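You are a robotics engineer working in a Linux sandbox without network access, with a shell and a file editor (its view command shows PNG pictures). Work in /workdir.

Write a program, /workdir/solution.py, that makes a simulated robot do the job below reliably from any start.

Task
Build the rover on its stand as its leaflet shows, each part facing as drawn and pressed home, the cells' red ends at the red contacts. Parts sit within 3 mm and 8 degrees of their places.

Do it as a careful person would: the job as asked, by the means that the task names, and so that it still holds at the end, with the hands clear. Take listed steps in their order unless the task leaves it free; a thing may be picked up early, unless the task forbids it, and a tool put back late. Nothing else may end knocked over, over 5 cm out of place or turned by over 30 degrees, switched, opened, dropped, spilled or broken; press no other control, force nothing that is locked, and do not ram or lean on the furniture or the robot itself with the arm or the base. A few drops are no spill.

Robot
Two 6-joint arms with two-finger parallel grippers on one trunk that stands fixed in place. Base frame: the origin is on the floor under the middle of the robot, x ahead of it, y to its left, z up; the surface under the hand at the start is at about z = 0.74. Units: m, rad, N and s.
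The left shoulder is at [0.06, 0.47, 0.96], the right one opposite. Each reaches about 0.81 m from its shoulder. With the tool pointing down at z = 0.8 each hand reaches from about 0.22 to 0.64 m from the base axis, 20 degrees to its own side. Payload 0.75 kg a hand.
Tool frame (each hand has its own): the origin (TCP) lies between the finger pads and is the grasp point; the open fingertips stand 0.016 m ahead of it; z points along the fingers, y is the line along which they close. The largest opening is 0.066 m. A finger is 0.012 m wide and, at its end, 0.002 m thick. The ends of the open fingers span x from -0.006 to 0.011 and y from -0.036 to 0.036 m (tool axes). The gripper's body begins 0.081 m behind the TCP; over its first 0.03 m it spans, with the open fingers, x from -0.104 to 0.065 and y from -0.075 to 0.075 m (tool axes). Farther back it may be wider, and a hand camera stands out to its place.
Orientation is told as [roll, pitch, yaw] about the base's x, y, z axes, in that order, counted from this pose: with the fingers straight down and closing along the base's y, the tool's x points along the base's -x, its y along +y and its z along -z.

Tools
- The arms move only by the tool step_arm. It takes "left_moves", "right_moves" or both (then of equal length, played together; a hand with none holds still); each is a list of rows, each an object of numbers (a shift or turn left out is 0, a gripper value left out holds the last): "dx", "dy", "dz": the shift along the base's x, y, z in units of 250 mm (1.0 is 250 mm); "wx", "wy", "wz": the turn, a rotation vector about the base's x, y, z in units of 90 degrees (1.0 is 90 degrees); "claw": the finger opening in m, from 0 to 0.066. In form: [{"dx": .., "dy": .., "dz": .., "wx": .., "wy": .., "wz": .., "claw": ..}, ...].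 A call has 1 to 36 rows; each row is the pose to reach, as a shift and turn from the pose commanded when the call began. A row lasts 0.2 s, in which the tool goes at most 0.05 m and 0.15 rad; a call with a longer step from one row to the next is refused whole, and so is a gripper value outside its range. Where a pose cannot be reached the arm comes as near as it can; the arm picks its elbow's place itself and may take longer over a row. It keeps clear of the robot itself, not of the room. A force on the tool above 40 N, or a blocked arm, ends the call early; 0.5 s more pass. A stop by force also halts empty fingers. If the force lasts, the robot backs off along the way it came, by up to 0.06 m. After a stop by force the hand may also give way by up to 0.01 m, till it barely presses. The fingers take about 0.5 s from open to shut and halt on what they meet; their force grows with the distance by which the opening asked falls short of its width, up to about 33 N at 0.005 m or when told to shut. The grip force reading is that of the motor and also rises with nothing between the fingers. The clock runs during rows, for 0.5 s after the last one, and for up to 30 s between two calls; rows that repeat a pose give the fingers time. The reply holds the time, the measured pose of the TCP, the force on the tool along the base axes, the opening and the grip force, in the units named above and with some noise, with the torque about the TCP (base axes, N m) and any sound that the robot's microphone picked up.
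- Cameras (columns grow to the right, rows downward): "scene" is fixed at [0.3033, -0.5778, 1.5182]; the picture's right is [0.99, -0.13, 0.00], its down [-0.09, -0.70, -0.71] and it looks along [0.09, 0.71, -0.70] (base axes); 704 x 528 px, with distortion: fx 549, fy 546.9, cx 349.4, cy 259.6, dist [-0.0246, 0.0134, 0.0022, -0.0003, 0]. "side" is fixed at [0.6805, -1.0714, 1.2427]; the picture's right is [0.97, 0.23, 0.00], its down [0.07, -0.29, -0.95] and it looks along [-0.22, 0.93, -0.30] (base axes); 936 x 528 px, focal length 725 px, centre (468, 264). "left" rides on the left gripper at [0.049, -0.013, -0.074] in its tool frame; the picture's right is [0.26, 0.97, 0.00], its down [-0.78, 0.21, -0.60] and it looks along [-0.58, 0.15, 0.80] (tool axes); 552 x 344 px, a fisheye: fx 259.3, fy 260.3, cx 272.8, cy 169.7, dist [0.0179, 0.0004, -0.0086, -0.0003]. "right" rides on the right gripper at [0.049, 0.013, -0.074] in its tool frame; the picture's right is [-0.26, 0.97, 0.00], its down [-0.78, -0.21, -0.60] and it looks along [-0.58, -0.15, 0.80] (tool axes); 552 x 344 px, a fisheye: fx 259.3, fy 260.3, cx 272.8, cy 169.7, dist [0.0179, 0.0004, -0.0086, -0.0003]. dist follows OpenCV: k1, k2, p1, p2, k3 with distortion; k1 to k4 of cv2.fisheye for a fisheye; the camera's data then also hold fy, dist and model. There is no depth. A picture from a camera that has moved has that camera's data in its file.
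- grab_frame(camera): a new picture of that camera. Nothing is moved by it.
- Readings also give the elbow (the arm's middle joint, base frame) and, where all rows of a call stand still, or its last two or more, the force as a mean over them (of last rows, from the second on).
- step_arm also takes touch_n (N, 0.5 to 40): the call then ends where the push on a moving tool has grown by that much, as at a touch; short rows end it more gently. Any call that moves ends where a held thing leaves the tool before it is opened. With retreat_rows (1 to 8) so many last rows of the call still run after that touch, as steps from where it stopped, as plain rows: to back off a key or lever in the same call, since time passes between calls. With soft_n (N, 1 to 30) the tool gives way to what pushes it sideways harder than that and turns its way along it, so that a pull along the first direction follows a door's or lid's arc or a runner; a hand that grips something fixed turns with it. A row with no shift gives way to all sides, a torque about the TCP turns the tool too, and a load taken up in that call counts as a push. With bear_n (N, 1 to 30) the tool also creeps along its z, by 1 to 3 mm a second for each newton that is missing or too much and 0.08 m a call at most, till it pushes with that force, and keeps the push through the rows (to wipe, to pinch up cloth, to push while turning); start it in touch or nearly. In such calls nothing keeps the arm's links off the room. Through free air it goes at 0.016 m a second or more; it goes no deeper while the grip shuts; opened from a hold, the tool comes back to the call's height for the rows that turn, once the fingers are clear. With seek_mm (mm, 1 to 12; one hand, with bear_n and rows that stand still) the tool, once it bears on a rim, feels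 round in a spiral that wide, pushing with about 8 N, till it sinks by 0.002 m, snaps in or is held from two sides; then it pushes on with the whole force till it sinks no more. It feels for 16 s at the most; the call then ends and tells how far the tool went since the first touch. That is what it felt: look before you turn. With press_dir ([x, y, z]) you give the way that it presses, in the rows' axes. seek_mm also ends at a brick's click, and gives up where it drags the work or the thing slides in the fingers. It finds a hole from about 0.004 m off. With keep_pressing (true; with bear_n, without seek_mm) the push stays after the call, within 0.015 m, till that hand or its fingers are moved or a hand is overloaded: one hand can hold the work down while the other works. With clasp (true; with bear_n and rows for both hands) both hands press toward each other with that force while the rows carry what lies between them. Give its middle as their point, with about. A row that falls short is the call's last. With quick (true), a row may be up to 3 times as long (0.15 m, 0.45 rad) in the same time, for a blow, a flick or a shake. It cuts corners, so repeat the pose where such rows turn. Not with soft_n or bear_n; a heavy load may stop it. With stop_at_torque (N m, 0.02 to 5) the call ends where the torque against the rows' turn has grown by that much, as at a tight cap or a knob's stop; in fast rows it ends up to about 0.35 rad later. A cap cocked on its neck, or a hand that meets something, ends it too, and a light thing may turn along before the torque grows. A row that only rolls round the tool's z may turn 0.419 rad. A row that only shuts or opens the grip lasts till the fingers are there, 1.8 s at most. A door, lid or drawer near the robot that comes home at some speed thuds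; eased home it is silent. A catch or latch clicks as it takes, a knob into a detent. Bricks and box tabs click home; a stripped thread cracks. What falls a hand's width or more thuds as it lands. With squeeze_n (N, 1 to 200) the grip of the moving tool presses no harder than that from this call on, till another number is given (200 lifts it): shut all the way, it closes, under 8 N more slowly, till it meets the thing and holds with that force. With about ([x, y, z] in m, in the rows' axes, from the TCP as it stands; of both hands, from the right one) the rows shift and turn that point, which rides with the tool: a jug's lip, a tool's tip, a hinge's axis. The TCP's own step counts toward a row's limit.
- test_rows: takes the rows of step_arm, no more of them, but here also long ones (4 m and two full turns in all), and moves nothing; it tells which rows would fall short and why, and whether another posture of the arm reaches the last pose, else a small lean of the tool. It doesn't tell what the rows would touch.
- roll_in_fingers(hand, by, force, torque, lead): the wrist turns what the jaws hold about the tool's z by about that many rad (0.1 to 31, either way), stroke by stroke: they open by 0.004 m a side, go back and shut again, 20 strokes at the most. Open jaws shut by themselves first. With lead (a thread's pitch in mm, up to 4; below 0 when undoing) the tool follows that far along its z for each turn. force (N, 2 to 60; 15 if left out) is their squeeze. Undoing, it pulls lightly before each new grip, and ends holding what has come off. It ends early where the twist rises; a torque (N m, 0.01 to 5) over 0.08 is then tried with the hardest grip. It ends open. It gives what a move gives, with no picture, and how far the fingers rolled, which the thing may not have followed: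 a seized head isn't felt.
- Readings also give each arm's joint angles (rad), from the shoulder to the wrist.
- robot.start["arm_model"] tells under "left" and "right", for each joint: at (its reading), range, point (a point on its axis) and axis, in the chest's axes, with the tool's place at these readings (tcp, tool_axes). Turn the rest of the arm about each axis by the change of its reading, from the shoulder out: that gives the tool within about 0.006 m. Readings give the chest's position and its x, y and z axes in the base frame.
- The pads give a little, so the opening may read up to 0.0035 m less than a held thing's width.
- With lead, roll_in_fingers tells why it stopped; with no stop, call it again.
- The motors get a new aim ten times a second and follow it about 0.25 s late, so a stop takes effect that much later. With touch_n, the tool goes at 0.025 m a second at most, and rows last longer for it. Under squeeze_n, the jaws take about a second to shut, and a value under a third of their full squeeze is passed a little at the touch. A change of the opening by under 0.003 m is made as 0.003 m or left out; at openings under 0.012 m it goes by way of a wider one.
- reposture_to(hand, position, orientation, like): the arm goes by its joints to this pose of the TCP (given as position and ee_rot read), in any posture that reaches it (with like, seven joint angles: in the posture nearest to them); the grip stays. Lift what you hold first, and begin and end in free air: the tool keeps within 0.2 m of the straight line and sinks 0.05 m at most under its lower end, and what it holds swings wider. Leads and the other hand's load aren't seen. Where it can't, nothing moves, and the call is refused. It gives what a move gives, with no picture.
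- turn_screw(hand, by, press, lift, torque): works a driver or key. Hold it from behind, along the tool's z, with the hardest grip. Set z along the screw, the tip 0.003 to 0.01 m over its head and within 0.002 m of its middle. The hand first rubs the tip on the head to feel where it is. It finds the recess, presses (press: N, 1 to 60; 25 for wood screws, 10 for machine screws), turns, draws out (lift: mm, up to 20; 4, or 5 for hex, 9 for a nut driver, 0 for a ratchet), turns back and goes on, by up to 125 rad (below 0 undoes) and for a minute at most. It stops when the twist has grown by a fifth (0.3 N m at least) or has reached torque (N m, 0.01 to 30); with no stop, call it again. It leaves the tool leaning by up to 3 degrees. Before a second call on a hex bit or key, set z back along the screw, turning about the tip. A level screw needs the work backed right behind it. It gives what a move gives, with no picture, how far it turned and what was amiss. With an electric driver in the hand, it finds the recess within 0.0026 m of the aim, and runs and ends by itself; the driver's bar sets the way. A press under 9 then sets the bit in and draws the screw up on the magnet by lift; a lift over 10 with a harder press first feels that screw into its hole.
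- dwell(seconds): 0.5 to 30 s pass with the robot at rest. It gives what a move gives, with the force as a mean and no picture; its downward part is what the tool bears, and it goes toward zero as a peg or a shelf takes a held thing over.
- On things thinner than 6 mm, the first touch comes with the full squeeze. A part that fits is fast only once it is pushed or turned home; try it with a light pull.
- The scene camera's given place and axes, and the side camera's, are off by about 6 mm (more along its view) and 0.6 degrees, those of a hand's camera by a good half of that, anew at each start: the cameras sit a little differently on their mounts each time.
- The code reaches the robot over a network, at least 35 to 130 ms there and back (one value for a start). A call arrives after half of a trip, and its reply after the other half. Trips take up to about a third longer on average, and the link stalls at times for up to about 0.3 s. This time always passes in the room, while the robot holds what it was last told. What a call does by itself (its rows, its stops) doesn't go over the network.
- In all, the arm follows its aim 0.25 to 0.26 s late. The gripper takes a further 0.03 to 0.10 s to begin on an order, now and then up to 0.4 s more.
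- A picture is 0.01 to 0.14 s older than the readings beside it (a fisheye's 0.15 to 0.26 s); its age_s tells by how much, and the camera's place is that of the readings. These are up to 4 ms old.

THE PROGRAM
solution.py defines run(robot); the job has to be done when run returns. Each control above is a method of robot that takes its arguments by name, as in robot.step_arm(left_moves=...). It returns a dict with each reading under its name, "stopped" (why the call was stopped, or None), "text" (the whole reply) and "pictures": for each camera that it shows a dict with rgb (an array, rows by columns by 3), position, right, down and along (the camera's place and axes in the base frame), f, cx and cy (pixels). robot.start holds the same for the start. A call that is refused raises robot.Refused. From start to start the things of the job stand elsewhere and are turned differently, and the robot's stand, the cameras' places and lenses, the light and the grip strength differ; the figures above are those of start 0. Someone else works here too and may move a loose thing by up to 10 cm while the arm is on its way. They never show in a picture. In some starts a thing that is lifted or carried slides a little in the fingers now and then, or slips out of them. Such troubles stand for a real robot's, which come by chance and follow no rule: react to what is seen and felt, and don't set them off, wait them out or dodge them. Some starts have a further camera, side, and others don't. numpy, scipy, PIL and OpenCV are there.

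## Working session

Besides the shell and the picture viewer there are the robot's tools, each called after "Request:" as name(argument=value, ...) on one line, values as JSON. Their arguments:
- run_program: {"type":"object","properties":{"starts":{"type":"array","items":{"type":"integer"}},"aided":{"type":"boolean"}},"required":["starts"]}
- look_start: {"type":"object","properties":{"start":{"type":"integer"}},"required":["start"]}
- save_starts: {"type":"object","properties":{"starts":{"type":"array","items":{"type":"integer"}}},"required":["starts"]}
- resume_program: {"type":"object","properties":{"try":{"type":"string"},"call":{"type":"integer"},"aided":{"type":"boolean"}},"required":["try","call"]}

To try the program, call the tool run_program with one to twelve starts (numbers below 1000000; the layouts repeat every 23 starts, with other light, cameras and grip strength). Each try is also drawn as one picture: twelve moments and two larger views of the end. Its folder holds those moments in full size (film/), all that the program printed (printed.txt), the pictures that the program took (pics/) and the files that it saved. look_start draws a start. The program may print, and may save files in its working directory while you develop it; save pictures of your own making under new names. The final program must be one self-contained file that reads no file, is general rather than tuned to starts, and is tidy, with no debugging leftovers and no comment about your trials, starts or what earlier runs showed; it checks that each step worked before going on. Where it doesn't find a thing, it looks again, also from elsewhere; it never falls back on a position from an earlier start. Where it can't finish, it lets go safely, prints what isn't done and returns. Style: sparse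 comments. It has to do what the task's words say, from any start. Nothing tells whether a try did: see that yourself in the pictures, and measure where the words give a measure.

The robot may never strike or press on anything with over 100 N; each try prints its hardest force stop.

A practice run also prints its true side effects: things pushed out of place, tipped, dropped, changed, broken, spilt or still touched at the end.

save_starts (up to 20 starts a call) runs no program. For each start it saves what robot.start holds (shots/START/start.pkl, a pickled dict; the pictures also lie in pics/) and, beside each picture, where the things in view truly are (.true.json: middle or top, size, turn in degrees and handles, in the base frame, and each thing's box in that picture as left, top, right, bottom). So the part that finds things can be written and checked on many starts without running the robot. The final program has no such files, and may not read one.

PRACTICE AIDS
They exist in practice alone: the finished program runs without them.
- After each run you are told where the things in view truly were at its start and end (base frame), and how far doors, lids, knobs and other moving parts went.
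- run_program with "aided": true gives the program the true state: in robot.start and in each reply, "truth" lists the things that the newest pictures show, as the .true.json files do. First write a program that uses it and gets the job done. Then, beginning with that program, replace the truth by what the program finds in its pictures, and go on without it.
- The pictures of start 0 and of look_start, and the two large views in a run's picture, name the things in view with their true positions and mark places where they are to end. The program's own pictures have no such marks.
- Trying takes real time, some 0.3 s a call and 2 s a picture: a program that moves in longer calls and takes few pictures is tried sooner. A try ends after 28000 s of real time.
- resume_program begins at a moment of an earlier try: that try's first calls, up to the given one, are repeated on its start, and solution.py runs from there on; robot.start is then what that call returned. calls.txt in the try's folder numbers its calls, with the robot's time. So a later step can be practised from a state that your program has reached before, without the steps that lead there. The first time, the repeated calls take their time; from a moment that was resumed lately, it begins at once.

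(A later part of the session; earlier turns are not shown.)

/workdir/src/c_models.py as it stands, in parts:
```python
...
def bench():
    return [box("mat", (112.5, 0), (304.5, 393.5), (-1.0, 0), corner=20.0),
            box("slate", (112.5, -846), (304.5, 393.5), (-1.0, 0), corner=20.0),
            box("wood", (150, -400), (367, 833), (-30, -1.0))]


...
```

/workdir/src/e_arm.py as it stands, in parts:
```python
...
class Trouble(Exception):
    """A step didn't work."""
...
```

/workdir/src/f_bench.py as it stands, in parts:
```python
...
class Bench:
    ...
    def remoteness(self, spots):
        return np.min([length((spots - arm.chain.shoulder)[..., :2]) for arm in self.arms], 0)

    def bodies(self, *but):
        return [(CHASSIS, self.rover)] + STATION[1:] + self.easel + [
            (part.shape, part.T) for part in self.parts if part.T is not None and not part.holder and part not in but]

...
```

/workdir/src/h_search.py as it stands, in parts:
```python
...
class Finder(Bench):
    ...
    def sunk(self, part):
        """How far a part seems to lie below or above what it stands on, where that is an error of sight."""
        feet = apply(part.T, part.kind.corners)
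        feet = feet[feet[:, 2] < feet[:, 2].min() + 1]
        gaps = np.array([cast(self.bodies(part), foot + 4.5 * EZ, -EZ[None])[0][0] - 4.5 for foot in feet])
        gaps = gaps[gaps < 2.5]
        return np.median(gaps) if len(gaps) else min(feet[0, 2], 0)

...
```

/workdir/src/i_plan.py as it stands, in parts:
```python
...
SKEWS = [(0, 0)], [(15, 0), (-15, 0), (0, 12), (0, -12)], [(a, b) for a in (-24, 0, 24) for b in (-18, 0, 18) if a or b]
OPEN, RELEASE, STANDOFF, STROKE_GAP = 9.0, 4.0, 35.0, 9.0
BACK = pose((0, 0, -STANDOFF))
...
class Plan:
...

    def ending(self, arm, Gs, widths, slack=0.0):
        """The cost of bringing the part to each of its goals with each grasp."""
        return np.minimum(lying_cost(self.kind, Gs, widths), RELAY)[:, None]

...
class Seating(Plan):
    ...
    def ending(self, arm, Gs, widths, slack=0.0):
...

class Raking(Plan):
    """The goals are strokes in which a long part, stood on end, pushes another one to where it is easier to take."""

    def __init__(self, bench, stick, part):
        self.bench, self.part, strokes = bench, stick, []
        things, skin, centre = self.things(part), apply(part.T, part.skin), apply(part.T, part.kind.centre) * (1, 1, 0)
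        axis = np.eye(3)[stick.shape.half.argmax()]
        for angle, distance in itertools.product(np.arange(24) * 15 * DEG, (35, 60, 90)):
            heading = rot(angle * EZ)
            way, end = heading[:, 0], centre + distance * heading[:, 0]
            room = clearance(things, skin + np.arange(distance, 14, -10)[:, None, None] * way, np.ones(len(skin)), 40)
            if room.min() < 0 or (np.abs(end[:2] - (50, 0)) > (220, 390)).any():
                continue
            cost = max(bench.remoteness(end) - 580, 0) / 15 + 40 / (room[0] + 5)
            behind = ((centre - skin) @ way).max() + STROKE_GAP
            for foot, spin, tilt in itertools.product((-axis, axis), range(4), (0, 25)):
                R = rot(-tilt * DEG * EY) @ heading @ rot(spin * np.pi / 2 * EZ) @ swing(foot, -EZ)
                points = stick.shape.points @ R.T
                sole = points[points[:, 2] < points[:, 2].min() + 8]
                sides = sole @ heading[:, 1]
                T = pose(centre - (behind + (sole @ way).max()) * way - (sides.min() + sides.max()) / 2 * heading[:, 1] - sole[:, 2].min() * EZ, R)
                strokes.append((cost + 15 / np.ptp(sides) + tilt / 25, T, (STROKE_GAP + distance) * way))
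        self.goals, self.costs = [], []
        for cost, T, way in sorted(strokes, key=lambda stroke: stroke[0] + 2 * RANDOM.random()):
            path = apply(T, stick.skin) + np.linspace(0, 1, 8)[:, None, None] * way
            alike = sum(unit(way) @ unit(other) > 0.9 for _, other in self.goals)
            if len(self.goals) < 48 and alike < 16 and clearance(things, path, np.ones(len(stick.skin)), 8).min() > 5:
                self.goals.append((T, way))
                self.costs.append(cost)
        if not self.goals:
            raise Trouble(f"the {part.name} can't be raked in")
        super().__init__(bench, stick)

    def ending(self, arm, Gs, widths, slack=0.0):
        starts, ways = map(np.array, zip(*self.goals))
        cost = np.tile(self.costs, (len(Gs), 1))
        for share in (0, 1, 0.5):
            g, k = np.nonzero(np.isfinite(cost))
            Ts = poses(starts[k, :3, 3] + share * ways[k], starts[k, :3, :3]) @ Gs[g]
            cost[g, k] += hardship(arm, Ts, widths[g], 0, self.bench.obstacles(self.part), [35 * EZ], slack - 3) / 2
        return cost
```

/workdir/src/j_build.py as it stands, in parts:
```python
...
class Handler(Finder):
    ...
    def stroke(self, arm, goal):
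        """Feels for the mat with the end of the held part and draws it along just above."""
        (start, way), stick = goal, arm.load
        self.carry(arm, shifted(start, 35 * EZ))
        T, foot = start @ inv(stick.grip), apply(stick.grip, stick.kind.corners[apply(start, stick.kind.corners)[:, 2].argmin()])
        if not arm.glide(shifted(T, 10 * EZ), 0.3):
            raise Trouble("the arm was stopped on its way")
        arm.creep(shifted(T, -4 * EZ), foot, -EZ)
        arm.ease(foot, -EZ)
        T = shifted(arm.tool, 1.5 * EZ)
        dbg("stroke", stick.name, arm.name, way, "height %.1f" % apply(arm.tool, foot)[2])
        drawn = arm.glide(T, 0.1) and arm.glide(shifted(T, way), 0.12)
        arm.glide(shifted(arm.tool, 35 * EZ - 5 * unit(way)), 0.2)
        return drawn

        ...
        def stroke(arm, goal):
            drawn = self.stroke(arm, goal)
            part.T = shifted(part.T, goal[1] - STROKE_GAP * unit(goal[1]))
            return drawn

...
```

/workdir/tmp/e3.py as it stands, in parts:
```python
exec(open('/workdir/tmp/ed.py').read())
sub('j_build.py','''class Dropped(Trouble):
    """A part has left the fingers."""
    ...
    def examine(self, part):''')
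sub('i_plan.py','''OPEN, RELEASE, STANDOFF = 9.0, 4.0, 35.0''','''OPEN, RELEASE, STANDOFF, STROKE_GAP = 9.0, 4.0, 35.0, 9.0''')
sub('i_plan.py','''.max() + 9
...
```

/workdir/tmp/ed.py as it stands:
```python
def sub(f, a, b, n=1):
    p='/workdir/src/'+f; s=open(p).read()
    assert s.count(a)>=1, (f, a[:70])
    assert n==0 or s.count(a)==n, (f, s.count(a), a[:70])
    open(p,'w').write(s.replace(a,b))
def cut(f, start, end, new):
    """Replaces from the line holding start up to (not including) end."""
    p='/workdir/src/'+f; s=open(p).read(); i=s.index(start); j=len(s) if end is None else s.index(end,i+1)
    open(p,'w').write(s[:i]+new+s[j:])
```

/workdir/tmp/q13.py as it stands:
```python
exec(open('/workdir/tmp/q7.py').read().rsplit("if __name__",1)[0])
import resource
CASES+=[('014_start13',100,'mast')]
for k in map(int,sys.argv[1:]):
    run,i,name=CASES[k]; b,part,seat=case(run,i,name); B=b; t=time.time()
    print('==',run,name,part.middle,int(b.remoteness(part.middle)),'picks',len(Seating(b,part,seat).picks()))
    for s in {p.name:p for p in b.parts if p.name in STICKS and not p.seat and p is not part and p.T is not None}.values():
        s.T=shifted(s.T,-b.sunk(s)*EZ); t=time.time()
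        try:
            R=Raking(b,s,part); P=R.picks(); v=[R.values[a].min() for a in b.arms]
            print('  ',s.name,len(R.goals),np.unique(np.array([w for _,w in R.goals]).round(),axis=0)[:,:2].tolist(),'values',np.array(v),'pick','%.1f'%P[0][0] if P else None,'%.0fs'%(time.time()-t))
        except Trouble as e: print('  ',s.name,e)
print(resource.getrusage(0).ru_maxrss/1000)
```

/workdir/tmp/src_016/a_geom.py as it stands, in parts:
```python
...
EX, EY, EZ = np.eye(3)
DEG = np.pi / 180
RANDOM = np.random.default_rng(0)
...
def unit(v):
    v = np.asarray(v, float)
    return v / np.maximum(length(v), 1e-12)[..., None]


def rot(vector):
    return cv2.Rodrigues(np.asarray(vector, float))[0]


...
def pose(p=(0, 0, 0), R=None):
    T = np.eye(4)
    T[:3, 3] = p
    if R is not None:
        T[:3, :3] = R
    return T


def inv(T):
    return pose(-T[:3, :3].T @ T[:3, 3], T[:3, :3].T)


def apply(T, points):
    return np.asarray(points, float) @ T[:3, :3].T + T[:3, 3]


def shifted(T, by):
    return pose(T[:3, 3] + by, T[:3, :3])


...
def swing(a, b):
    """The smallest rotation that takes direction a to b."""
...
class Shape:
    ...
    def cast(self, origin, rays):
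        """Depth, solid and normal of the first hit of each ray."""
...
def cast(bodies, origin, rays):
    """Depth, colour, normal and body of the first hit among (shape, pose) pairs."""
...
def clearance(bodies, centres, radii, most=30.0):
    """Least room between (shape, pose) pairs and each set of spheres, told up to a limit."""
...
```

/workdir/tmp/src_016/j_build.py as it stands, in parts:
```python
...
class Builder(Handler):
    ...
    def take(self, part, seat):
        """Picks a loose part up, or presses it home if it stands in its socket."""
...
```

View /workdir/tmp/a.png

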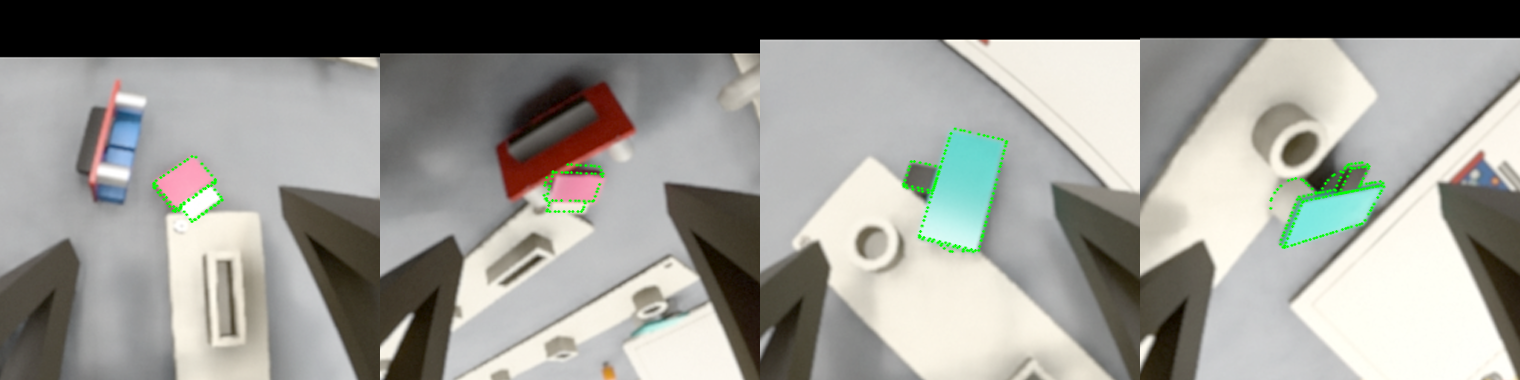

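```bash
cd /workdir && cat > tmp/e4.py <<'E'
exec(open('/workdir/tmp/ed.py').read())
cut('i_plan.py','class Raking(Plan)','    def ending(self, arm, Gs, widths, slack=0.0):\n        starts','''class Raking(Plan):
    """The goals are strokes in which a long part, stood on end, pushes another one to where it is easier to take."""

    def __init__(self, bench, stick, part):
        self.bench, self.part, self.goals, self.costs = bench, stick, [], []
        things, strokes = self.things(part), []
        for angle, distance in itertools.product(np.arange(24) * 15 * DEG, (35, 60, 90)):
            strokes += self.strokes(part, things, rot(angle * EZ), distance)
        for cost, T, way in sorted(strokes, key=lambda stroke: stroke[0] + 2 * RANDOM.random()):
            if len(self.goals) < 48 and sum(unit(way) @ unit(other) > 0.9 for _, other in self.goals) < 16:
                path = apply(T, stick.skin) + 4 * EZ + np.linspace(0, 1, 8)[:, None, None] * way
                if clearance(things, path, np.ones(len(stick.skin)), 8).min() > 3:
                    self.goals.append((T, way))
                    self.costs.append(cost)
        if not self.goals:
            raise Trouble(f"the {part.name} can't be raked in")
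        super().__init__(bench, stick)

    def strokes(self, part, things, heading, distance):
        """Costs, first poses and shifts of the stick that push a part so far along a heading."""
        shape, way, across = self.part.shape, heading[:, 0], heading[:, 1]
        skin, centre = apply(part.T, part.skin) - self.bench.sunk(part) * EZ, apply(part.T, part.kind.centre) * (1, 1, 0)
        shifts = [distance * way + 45 * EZ] + [k * way + 2.5 * EZ for k in range(distance, 14, -10)]
        room, end = clearance(things, skin + np.array(shifts)[:, None], np.ones(len(skin)), 40), centre + distance * way
        if room.min() < 0 or (np.abs(end[:2] - (50, 0)) > (220, 390)).any():
            return
        cost = max(self.bench.remoteness(end) - 580, 0) / 15 + 40 / (room[:2].min() + 5)
        behind, axis = ((centre - skin) @ way).max() + STROKE_GAP, np.eye(3)[shape.half.argmax()]
        for foot, spin, tilt in itertools.product((-axis, axis), range(4), (0, 25)):
            R = rot(-tilt * DEG * EY) @ heading @ rot(spin * np.pi / 2 * EZ) @ swing(foot, -EZ)
            points = shape.points @ R.T
            sole = points[points[:, 2] < points[:, 2].min() + 8] @ heading
            toe = heading @ (sole[:, 0].max() + behind, (sole[:, 1].min() + sole[:, 1].max()) / 2, sole[:, 2].min())
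            for floor in (0, PLATE)[:1 + (skin[:, 2].max() > 2 * PLATE + 1)]:
                yield cost + 15 / np.ptp(sole[:, 1]) + tilt / 25 + floor / 3, pose(centre + floor * EZ - toe, R), (STROKE_GAP + distance) * way

''')
sub('i_plan.py','''STROKE_GAP = 9.0, 4.0, 35.0, 9.0''','''STROKE_GAP, PLATE = 9.0, 4.0, 35.0, 9.0, 4.5''')
sub('j_build.py','''        T, foot = start @ inv(stick.grip), apply(stick.grip, stick.kind.corners[apply(start, stick.kind.corners)[:, 2].argmin()])
''','''        T, feet = start @ inv(stick.grip), apply(start, stick.kind.corners)
        foot = apply(inv(T), feet[feet[:, 2].argmin()])
        height = min(cast(self.bodies(), corner + EZ, -EZ[None])[0][0] - 1 for corner in feet)
''')
sub('j_build.py','''shifted(T, -4 * EZ), foot''','''shifted(T, -(height + 4) * EZ), foot''')
sub('j_build.py','''T = shifted(arm.tool, 1.5 * EZ)''','''T = shifted(arm.tool, (height + 1.5) * EZ)''')
E
python tmp/e4.py; sed -i 's/QUIET=(/QUIET=("lies",/' tmp/dry.py; sed -i 's/b.link.reply\[a.name+._ft_force.\]=a.idle=np.zeros(3)/b.link.reply[a.name+"_ft_force"]=b.link.reply[a.name+"_torque"]=np.zeros(3); a.tare()/' tmp/dry.py
(OMP_NUM_THREADS=1 python tmp/q13.py 7 8; OMP_NUM_THREADS=1 python tmp/dry.py 016_start3 19 )> tmp/o1 2>&1 &  (OMP_NUM_THREADS=1 python tmp/dry.py 016_start22 19) > tmp/o2 2>&1; wait; grep -v "touch\|next .*\[('finish', [0-9.]*)\]\|pick wheel\|pick cell" tmp/o1 tmp/o2 -h | sed -E 's/np\.float64\(([0-9.]{1,4})[0-9e-]*\)/\1/g; s/ +/ /g' | cut -c1-150
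```

```text
== 016_start12 fuse [ -11.3 -116. 3.5] 607 picks 0
 bumper the fuse can't be raked in
 mast the fuse can't be raked in
 wheel 3 [[22.0, 38.0], [35.0, 60.0], [49.0, 49.0]] values [10.8 4.1] pick 10.9 2s
== 016_start12 range sensor [ 136.4 -152.7 10.1] 687 picks 1
 mast 48 [[-26.0, 96.0], [-11.0, -43.0], [-0.0, -99.0], [0.0, 99.0], [18.0, -67.0], [22.0, -38.0], [22.0, 38.0], [26.0, -96.0], [26.0, 96.0], [31.0, -
 wheel 48 [[-26.0, 96.0], [-11.0, -43.0], [-0.0, -99.0], [-0.0, -69.0], [0.0, 99.0], [18.0, -67.0], [22.0, -38.0], [26.0, -96.0], [26.0, 96.0]] values
274.26
 26 eyes 171.74342854645482 97.93767904463769
 64 eyes 171.8458251699374 95.06912567070951
 84 pick fuse right cost 26.9 (0, 0) 19.0 [-1. 0. 0.] [ 3.6 0. 13.5] sunk 1.4 
 97 next fuse right [('finish', inf)]
 113 pick fuse right cost 26.5 (0, 0) 19.0 [-1. 0. 0.] [ 3.6 0. 13.5] sunk -1.5 
 128 next fuse right [('finish', inf)]
 139 pick fuse right cost 26.5 (0, 0) 19.0 [-1. 0. 0.] [ 3.6 0. 13.5] sunk -1.5 
 151 next fuse right [('finish', inf)]
 161 pick fuse right cost 26.5 (0, 0) 19.0 [-1. 0. 0.] [ 3.6 0. 13.5] sunk -1.5 
 172 next fuse right [('finish', inf)]
 184 pick fuse right cost 26.5 (0, 0) 19.0 [-1. 0. 0.] [ 3.6 0. 13.5] sunk -1.5 
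 199 next fuse right [('finish', inf)]
 216 pick fuse right cost 26.5 (0, 0) 19.0 [-1. 0. 0.] [ 3.6 0. 13.5] sunk -1.5 
 228 next fuse right [('finish', inf)]
 242 pick fuse right cost 26.5 (0, 0) 19.0 [-1. 0. 0.] [ 3.6 0. 13.5] sunk -1.5 
 254 next fuse right [('finish', inf)]
 268 pick fuse right cost 26.5 (0, 0) 19.0 [-1. 0. 0.] [ 3.6 0. 13.5] sunk -1.5 
 286 next fuse right [('finish', inf)]
 297 pick fuse right cost 26.5 (0, 0) 19.0 [-1. 0. 0.] [ 3.6 0. 13.5] sunk -1.5 
 313 next fuse right [('finish', inf)]
GAVE UP the fuse isn't in place
 326 pick lamp right cost 0.3 (0, 0) 14.0 [-0. -0. -1.] [ 0. 0. 15.2] sunk -0.1 
 359 eyes 263.25682739147663 89.75281267254023
 374 pick lamp right cost 0.5 (0, 0) 14.0 [ 0.2 0.1 -1. ] [ 0. 0. 17.] sunk -1.5 
 405 eyes 206.3350769998243 100.77091394513909
 422 pick computer left cost 2.5 (0, 0) 9.2 [ 0. -0.3 -1. ] [-27. 0.6 7.9] sunk 0.0 
 445 eyes 178.28740086427138 61.9970751339615
 459 pick heat sink left cost 2.8 (0, 0) 20.0 [-0. -0.5 -0.9] [ 0. 1.2 15.1] sunk -0.9 
 483 eyes 165.85810742382563 111.79581915544023
 496 pick motor board right cost 9.8 (0, 0) 40.0 [-1. 0. 0.3] [9. 0. 8.3] sunk 0.9 
 511 next motor board right [('finish', inf), ('hand_over', 9.5)]
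 562 eyes 168.02933577611768 96.80219745841286
 576 pick scanner left cost 1.0 (0, 0) 42.0 [-0.4 -0.4 -0.9] [-0. -0. 27.] sunk -0.2 
 600 eyes 211.24096815981673 94.44165630130692
 635 rake mast [189.3 1.7 13.6] {'bumper': 17.5, 'wheel': 25.0}
 638 pick bumper right cost 17.5 (0, 0) 12.0 [ 0. 0.5 -0.9] [ -0. -37. 17.] sunk -0.7 
 658 next bumper right [('stroke', inf), ('hand_over', 30.1)]
 695 next bumper left [('stroke', inf), ('hand_over', 24.0)]
 726 next bumper right [('stroke', 16.1)]
 744 stroke bumper right [-48.8 48.8 0. ] height -4.0
 766 rake mast [146.9 44.1 13.9] {'bumper': 12.8, 'wheel': 17.7}
 766 pick bumper right cost 12.9 (0, 0) 12.0 [0.7 0.7 0. ] [ 0. -43. 14.] sunk -1.4 
 777 next bumper right [('stroke', 11.7), ('hand_over', 15.5)]
 791 stroke bumper right [ 34.5 -59.8 0. ] height -4.0
 813 rake mast [176.9 -7.9 13.6] {'bumper': 17.4, 'wheel': 24.2}
 813 pick bumper right cost 16.9 (0, 0) 12.0 [0.7 0.7 0. ] [ -0. -38. 14.] sunk -1.2 
 824 next bumper right [('stroke', 16.0)]
 838 stroke bumper right [-31.1 31.1 0. ] height -4.0
 858 rake mast [152.1 16.9 13.6] {'bumper': 20.3, 'wheel': 25.0}
 858 pick bumper right cost 20.3 (0, 0) 12.0 [ 1. -0.3 0. ] [-3. 28. 14.] sunk -1.2 
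 871 next bumper right [('stroke', inf), ('hand_over', 20.5), ('set_down', 22.0)]
 898 next bumper left [('stroke', 12.7), ('set_down', 23.3)]
 908 stroke bumper left [ 22. -38.1 0. ] height -4.0
 932 rake mast [169.6 -13.4 13.6] {'bumper': 21.1, 'wheel': 20.6}
 945 next wheel left [('stroke', inf), ('hand_over', 21.7)]
 980 next wheel right [('stroke', inf), ('hand_over', 27.8)]
1020 next wheel left [('stroke', inf), ('hand_over', 21.6)]
1058 next wheel right [('stroke', inf), ('hand_over', 27.6)]
1091 next wheel left [('stroke', inf), ('hand_over', 21.7)]
1117 next wheel right [('stroke', inf), ('hand_over', 27.6)]
1153 next wheel left [('stroke', inf), ('hand_over', 21.7)]
1180 next wheel right [('stroke', inf), ('hand_over', 27.4)]
1209 next wheel left [('stroke', inf), ('hand_over', 21.6)]
1231 next wheel right [('stroke', inf), ('hand_over', 27.6)]
1260 next wheel left [('stroke', inf), ('hand_over', 21.6)]
1288 next wheel right [('stroke', inf), ('hand_over', 27.5)]
1320 next wheel left [('stroke', inf), ('hand_over', 21.6)]
1355 next wheel right [('stroke', inf), ('hand_over', 27.6)]
1382 next wheel left [('stroke', inf), ('hand_over', 21.7)]
1408 next wheel right [('stroke', inf), ('hand_over', 27.7)]
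1438 next wheel left [('stroke', inf), ('hand_over', 21.6)]
1467 !! the wheel isn't in place
1494 rake mast [169.6 -13.4 13.6] {'bumper': 21.0, 'wheel': 20.6}
1512 next wheel right [('stroke', inf), ('hand_over', 27.7)]
1542 next wheel left [('stroke', inf), ('hand_over', 21.7)]
1588 next wheel right [('stroke', 13.7)]
1597 stroke wheel right [22. 38.1 0. ] height -4.0
1618 rake mast [187.1 16.9 13.6] {'bumper': 15.2, 'wheel': 25.0}
1621 pick bumper left cost 25.7 (0, 0) 12.0 [-1. 0. 0.] [ 3. -38. 14.] sunk -0.6 
1637 next bumper left [('stroke', inf)]
1648 pick bumper left cost 25.6 (0, 0) 12.0 [-1. 0. 0.] [ 3. 38. 14.] sunk -1.3 
1665 next bumper left [('stroke', inf)]
1683 pick bumper left cost 25.6 (0, 0) 12.0 [-1. 0. 0.] [ 3. 28. 14.] sunk -1.3 
1699 next bumper left [('stroke', inf)]
1710 pick bumper left cost 20.4 (0, 0) 12.0 [-1. 0. 0.] [ 3. 38. 14.] sunk -1.3 
1721 next bumper left [('stroke', inf)]
1739 pick bumper left cost 25.6 (0, 0) 12.0 [-1. 0. 0.] [ 3. -38. 14.] sunk -1.3 
1751 next bumper left [('stroke', inf)]
1767 pick bumper left cost 25.7 (0, 0) 12.0 [-1. 0. 0.] [ 3. 38. 14.] sunk -1.1 
1784 next bumper left [('stroke', inf)]
1802 pick bumper left cost 15.8 (0, 0) 12.0 [-0.9 -0.5 0. ] [ 3.1 44.8 14. ] sunk -1.3 
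1816 next bumper left [('stroke', inf)]
1828 pick bumper left cost 25.6 (0, 0) 12.0 [-1. 0. 0.] [ 3. 38. 14.] sunk -1.3 
1841 next bumper left [('stroke', inf)]
1857 pick bumper left cost 25.6 (0, 0) 12.0 [-1. 0. 0.] [ 3. 38. 14.] sunk -1.3 
1868 next bumper left [('stroke', inf)]
1879 !! the bumper isn't in place
1879 rake mast [187.1 16.9 13.6] {'bumper': 25.6, 'wheel': 25.0}
1879 !! the mast can't be reached
1879 rake mast [187.1 16.9 13.6] {'bumper': 21.2, 'wheel': 25.0}
1879 pick bumper left cost 20.4 (0, 0) 12.0 [-1. 0. 0.] [ 3. 38. 14.] sunk -1.4 
1889 next bumper left [('stroke', inf), ('set_down', 20.6)]
1899 pick bumper left cost 25.6 (0, 0) 12.0 [-1. 0. 0.] [ 3. 38. 14.] sunk -1.3 
1911 next bumper left [('stroke', inf), ('hand_over', 28.1), ('set_down', 28.0)]
1920 pick bumper left cost 25.6 (0, 0) 12.0 [-1. 0. 0.] [ 3. -38. 14.] sunk -1.3 
1936 next bumper left [('stroke', inf)]
1952 pick bumper left cost 25.6 (0, 0) 12.0 [-1. 0. 0.] [ 3. -38. 14.] sunk -1.5 
1962 next bumper left [('stroke', inf)]
1975 pick bumper left cost 25.6 (0, 0) 12.0 [-1. 0. 0.] [ 3. -28. 14.] sunk -1.3 
1990 next bumper left [('stroke', inf)]
2010 pick bumper right cost 21.2 (0, 0) 12.0 [-1. 0. 0.] [ 3. -38. 14.] sunk -1.3 
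2024 next bumper right [('stroke', inf)]
2037 pick bumper right cost 20.4 (0, 0) 12.0 [-1. 0. 0.] [ 3. -38. 14.] sunk -1.4 
2053 next bumper right [('stroke', inf)]
2065 pick bumper right cost 20.4 (0, 0) 12.0 [-1. 0. 0.] [ 3. -38. 14.] sunk -1.3 
2076 next bumper right [('stroke', inf)]
2086 pick bumper right cost 21.5 (0, 0) 12.0 [-1. 0.3 0. ] [ 3. -38. 14.] sunk -1.3 
2103 next bumper right [('stroke', inf), ('hand_over', 20.8)]
2135 !! the bumper isn't in place
2152 rake mast [187.1 16.9 13.6] {'bumper': 25.5, 'wheel': 25.0}
2152 !! the mast can't be reached
2152 rake mast [187.1 16.9 13.6] {'bumper': 25.5, 'wheel': 16.2}
2171 next wheel right [('stroke', inf)]
2198 next wheel right [('stroke', inf)]
2230 next wheel left [('stroke', inf)]
2267 next wheel left [('stroke', inf)]
2304 next wheel left [('stroke', inf)]
2335 next wheel left [('stroke', inf)]
2359 next wheel left [('stroke', inf)]
2379 next wheel left [('stroke', inf)]
2401 next wheel left [('stroke', inf)]
2410 !! the wheel isn't in place
2410 rake mast [187.1 16.9 13.6] {'bumper': 20.4, 'wheel': 25.0}
2410 pick bumper left cost 15.7 (0, 0) 12.0 [ 0.9 -0.5 0. ] [-2.1 44.2 14. ] sunk -1.3 
2427 next bumper left [('stroke', inf)]
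2452 pick bumper right cost 25.6 (0, 0) 12.0 [ 1. -0. 0.] [ -3. -38. 14.] sunk -1.2 
2465 next bumper right [('stroke', inf), ('hand_over', 22.0)]
2505 next bumper left [('stroke', inf), ('hand_over', 27.8)]
2533 next bumper right [('stroke', inf)]
2554 pick bumper left cost 25.2 (0, 0) 12.0 [-0. -0. 1.] [ 0. 18.5 14. ] sunk -1.4 
2569 next bumper left [('stroke', inf), ('hand_over', 28.1)]
2597 next bumper right [('stroke', inf)]
2612 pick bumper right cost 25.3 (0, 0) 12.0 [0.9 0.5 0. ] [ 0. 33. 14.] sunk -1.0 
2629 next bumper right [('stroke', inf)]
2640 pick bumper right cost 21.5 (0, 0) 12.0 [ 1. -0.3 0. ] [-3. 38. 14.] sunk -1.3 
2653 next bumper right [('stroke', inf)]
2667 pick bumper right cost 21.2 (0, 0) 12.0 [ 1. -0. 0.] [-3. 28. 14.] sunk -1.3 
2679 next bumper right [('stroke', inf)]
2693 pick bumper right cost 20.4 (0, 0) 12.0 [1. 0. 0.] [ -3. -38. 14.] sunk -1.3 
2705 next bumper right [('stroke', inf)]
2723 pick bumper right cost 25.6 (0, 0) 12.0 [ 1. -0. 0.] [-3. 38. 14.] sunk -1.3 
2740 !! the bumper isn't in place
2748 rake mast [187.1 16.9 13.6] {'bumper': 21.1, 'wheel': 25.0}
2748 pick bumper right cost 25.6 (0, 0) 12.0 [ 1. -0. 0.] [-3. 38. 14.] sunk -1.4 
2759 next bumper right [('stroke', inf)]
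2767 pick bumper right cost 25.6 (0, 0) 12.0 [1. 0. 0.] [ -3. -38. 14.] sunk -1.5 
2785 next bumper right [('stroke', inf), ('set_down', 20.9)]
2805 pick bumper right cost 25.7 (0, 0) 12.0 [ 1. -0. 0.] [ -3. -33. 14.] sunk -1.1 
2821 next bumper right [('stroke', inf)]
2837 pick bumper right cost 25.6 (0, 0) 12.0 [1. 0. 0.] [ -3. -33. 14.] sunk -1.4 
2854 next bumper right [('stroke', inf)]
2865 pick bumper right cost 20.4 (0, 0) 12.0 [ 1. -0. 0.] [-3. 38. 14.] sunk -1.3 
2882 next bumper right [('stroke', inf), ('hand_over', 22.1), ('set_down', 19.8)]
2891 pick bumper right cost 25.6 (0, 0) 12.0 [1. 0. 0.] [-3. 38. 14.] sunk -1.3 
2902 next bumper right [('stroke', inf)]
2911 pick bumper right cost 25.6 (0, 0) 12.0 [1. 0. 0.] [ -3. -38. 14.] sunk -1.3 
2928 next bumper right [('stroke', inf)]
2942 pick bumper right cost 25.6 (0, 0) 12.0 [1. 0. 0.] [ -3. -38. 14.] sunk -1.4 
2954 next bumper right [('stroke', inf)]
2970 pick bumper right cost 25.6 (0, 0) 12.0 [1. 0. 0.] [-3. 38. 14.] sunk -1.3 
2986 next bumper right [('stroke', inf)]
3003 !! the bumper isn't in place
3003 rake mast [187.1 16.9 13.6] {'bumper': 25.5, 'wheel': 25.0}
3003 !! the mast can't be reached
3003 rake mast [187.1 16.9 13.6] {'bumper': 25.5, 'wheel': 25.0}
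3003 !! the mast can't be reached
3003 rake mast [187.1 16.9 13.6] {'bumper': 25.5, 'wheel': 25.0}
3003 !! the mast can't be reached
3003 rake mast [187.1 16.9 13.6] {'bumper': 25.5, 'wheel': 25.0}
3003 !! the mast can't be reached
3003 rake mast [187.1 16.9 13.6] {'bumper': 25.5, 'wheel': 25.0}
3003 !! the mast can't be reached
3003 pick bumper right cost 8.4 (0, 0) 12.0 [ 1. -0. 0.] [-3. 38. 14.] sunk -1.3 
3015 next bumper right [('finish', inf), ('hand_over', 8.5)]
3053 eyes 283.3544083704599 94.55158411837857
3087 pick range sensor right cost 8.3 (0, 0) 10.0 [-0.9 0. 0.5] [2.1 0. 4.2] sunk -1.1 
3101 next range sensor right [('finish', inf), ('hand_over', 7.6)]
3146 eyes 211.71864413170297 59.60862775957364
3172 rake mast [187.1 16.9 13.6] {'wheel': 25.0}
3172 !! the mast can't be reached
3172 rake mast [187.1 16.9 13.6] {'wheel': 25.0}
3172 !! the mast can't be reached
3172 rake mast [187.1 16.9 13.6] {'wheel': 25.0}
3172 !! the mast can't be reached
3172 rake mast [187.1 16.9 13.6] {'wheel': 25.0}
3172 !! the mast can't be reached
3172 rake mast [187.1 16.9 13.6] {'wheel': 25.0}
3172 !! the mast can't be reached
3172 rake mast [187.1 16.9 13.6] {'wheel': 25.0}
3172 !! the mast can't be reached
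3172 rake mast [187.1 16.9 13.6] {'wheel': 25.0}
3172 !! the mast can't be reached
3172 rake mast [187.1 16.9 13.6] {'wheel': 25.0}
3172 !! the mast can't be reached
3172 rake mast [187.1 16.9 13.6] {'wheel': 25.0}
3172 !! the mast can't be reached
3172 rake mast [187.1 16.9 13.6] {'wheel': 25.0}
3172 !! the mast can't be reached
3172 rake mast [187.1 16.9 13.6] {'wheel': 25.0}
3172 !! the mast can't be reached
3172 rake mast [187.1 16.9 13.6] {'wheel': 25.0}
3172 !! the mast can't be reached
3172 rake mast [187.1 16.9 13.6] {'wheel': 25.0}
3172 !! the mast can't be reached
3172 rake mast [187.1 16.9 13.6] {'wheel': 25.0}
3172 !! the mast can't be reached
3172 rake mast [187.1 16.9 13.6] {'wheel': 25.0}
3172 !! the mast can't be reached
3172 rake mast [187.1 16.9 13.6] {'wheel': 25.0}
3172 !! the mast can't be reached
3172 rake mast [187.1 16.9 13.6] {'wheel': 25.0}
3172 !! the mast can't be reached
3172 rake mast [187.1 16.9 13.6] {'wheel': 25.0}
3172 !! the mast can't be reached
GAVE UP the mast can't be reached
3193 next wheel left [('finish', inf), ('hand_over', 7.5)]
3232 eyes 211.14829458828208 112.44768601343739
3277 eyes 211.37920241025355 115.88006895528676
3317 eyes 211.83218292898917 101.35654921440782
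3363 eyes 212.4452027874131 93.35158958133815
cpu 357.1038098335266 t 3376.200000000001
 21 eyes 214.09508169378134 55.90123350704387
 64 eyes 171.53977427741216 95.3612640468102
 84 pick fuse right cost 25.9 (0, 0) 19.0 [-1. 0. 0.] [ 2.4 -0. 13.5] sunk 0.0 
 97 next fuse right [('finish', inf)]
 109 pick fuse right cost 26.5 (0, 0) 19.0 [-1. 0. 0.] [ 3.6 0. 13.5] sunk -1.5 
 120 next fuse right [('finish', inf)]
 134 pick fuse right cost 26.5 (0, 0) 19.0 [-1. 0. 0.] [ 3.6 0. 13.5] sunk -1.5 
 148 next fuse right [('finish', inf)]
 159 pick fuse right cost 26.5 (0, 0) 19.0 [-1. 0. 0.] [ 3.6 0. 13.5] sunk -1.6 
 170 next fuse right [('finish', inf)]
 187 pick fuse right cost 26.5 (0, 0) 19.0 [-1. 0. 0.] [ 3.6 0. 13.5] sunk -1.5 
 198 next fuse right [('finish', inf)]
 218 pick fuse right cost 26.5 (0, 0) 19.0 [-1. 0. 0.] [ 3.6 0. 13.5] sunk -1.5 
 229 next fuse right [('finish', inf)]
 240 pick fuse right cost 26.5 (0, 0) 19.0 [-1. 0. 0.] [ 3.6 0. 13.5] sunk -1.5 
 256 next fuse right [('finish', inf)]
 267 pick fuse right cost 26.5 (0, 0) 19.0 [-1. 0. 0.] [ 3.6 0. 13.5] sunk -1.5 
 284 next fuse right [('finish', inf)]
 298 pick fuse right cost 26.5 (0, 0) 19.0 [-1. 0. 0.] [ 3.6 0. 13.5] sunk -1.5 
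 312 next fuse right [('finish', inf)]
GAVE UP the fuse isn't in place
 327 pick lamp right cost 0.3 (0, 0) 14.0 [-0. 0. -1.] [ 0. 0. 15.2] sunk -0.2 
 361 eyes 263.28838512407754 90.7589189658487
 375 pick lamp right cost 0.5 (0, 0) 14.0 [ 0.2 -0.2 -1. ] [-0. 0. 17.] sunk 0.4 
 401 eyes 205.95691813506792 94.17987844532352
 416 pick computer left cost 2.7 (0, 0) 9.2 [ 0. -0.3 -1. ] [-27. 0.6 7.9] sunk 1.1 
 441 eyes 178.14802334808618 61.0942088087635
 455 pick heat sink right cost 6.4 (0, 12) 20.0 [ 0. 0.9 -0.5] [-0. -7. 13.] sunk -1.9 
 481 eyes 165.33539304433413 82.85564316029634
 494 pick motor board right cost 10.1 (0, 0) 2.4 [-1. 0.3 0. ] [ 8.2 -0.3 8.7] sunk 1.9 
 511 next motor board right [('finish', inf), ('hand_over', 8.7)]
 556 eyes 210.18909536215745 67.3962403021793
 571 pick scanner right cost 0.5 (0, 0) 42.0 [ 0.4 0.4 -0.9] [-0. -0. 27.] sunk 1.1 
 603 eyes 211.3198548983502 70.77374554929614
 638 pick bumper right cost 0.3 (0, 0) 12.0 [ 0. -0. -1.] [ 0. 0. 14.] sunk -0.1 
 660 eyes 222.6332763236967 52.97493273543501
 690 pick range sensor right cost 8.2 (0, 0) 10.0 [-0.9 0. 0.5] [2.1 0. 4.2] sunk 0.1 
 708 next range sensor right [('finish', inf), ('hand_over', 7.4)]
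 756 eyes 212.51117101109438 104.66926184304009
 784 pick mast right cost 7.3 (0, 0) 34.0 [-1. 0. 0.3] [-2. 0. 93.] sunk -1.8 
 798 next mast right [('finish', inf), ('hand_over', 8.2)]
 845 eyes 178.39786130134817 109.14410515924612
 879 next wheel left [('finish', inf), ('hand_over', 7.8)]
 933 eyes 211.3564901013011 122.68276082795754
 963 next wheel left [('finish', inf), ('hand_over', 7.6), ('set_down', 6.3)]
 963 !! no free way for the arm
 963 next wheel left [('finish', inf), ('hand_over', 7.5), ('set_down', 6.4)]
1013 eyes 211.82046323305312 97.87788371994063
1055 eyes 211.15366151310553 63.625115349487146
1099 eyes 212.28760013424767 101.71144545081359
cpu 68.54201602935791 t 1112.2000000000003
```

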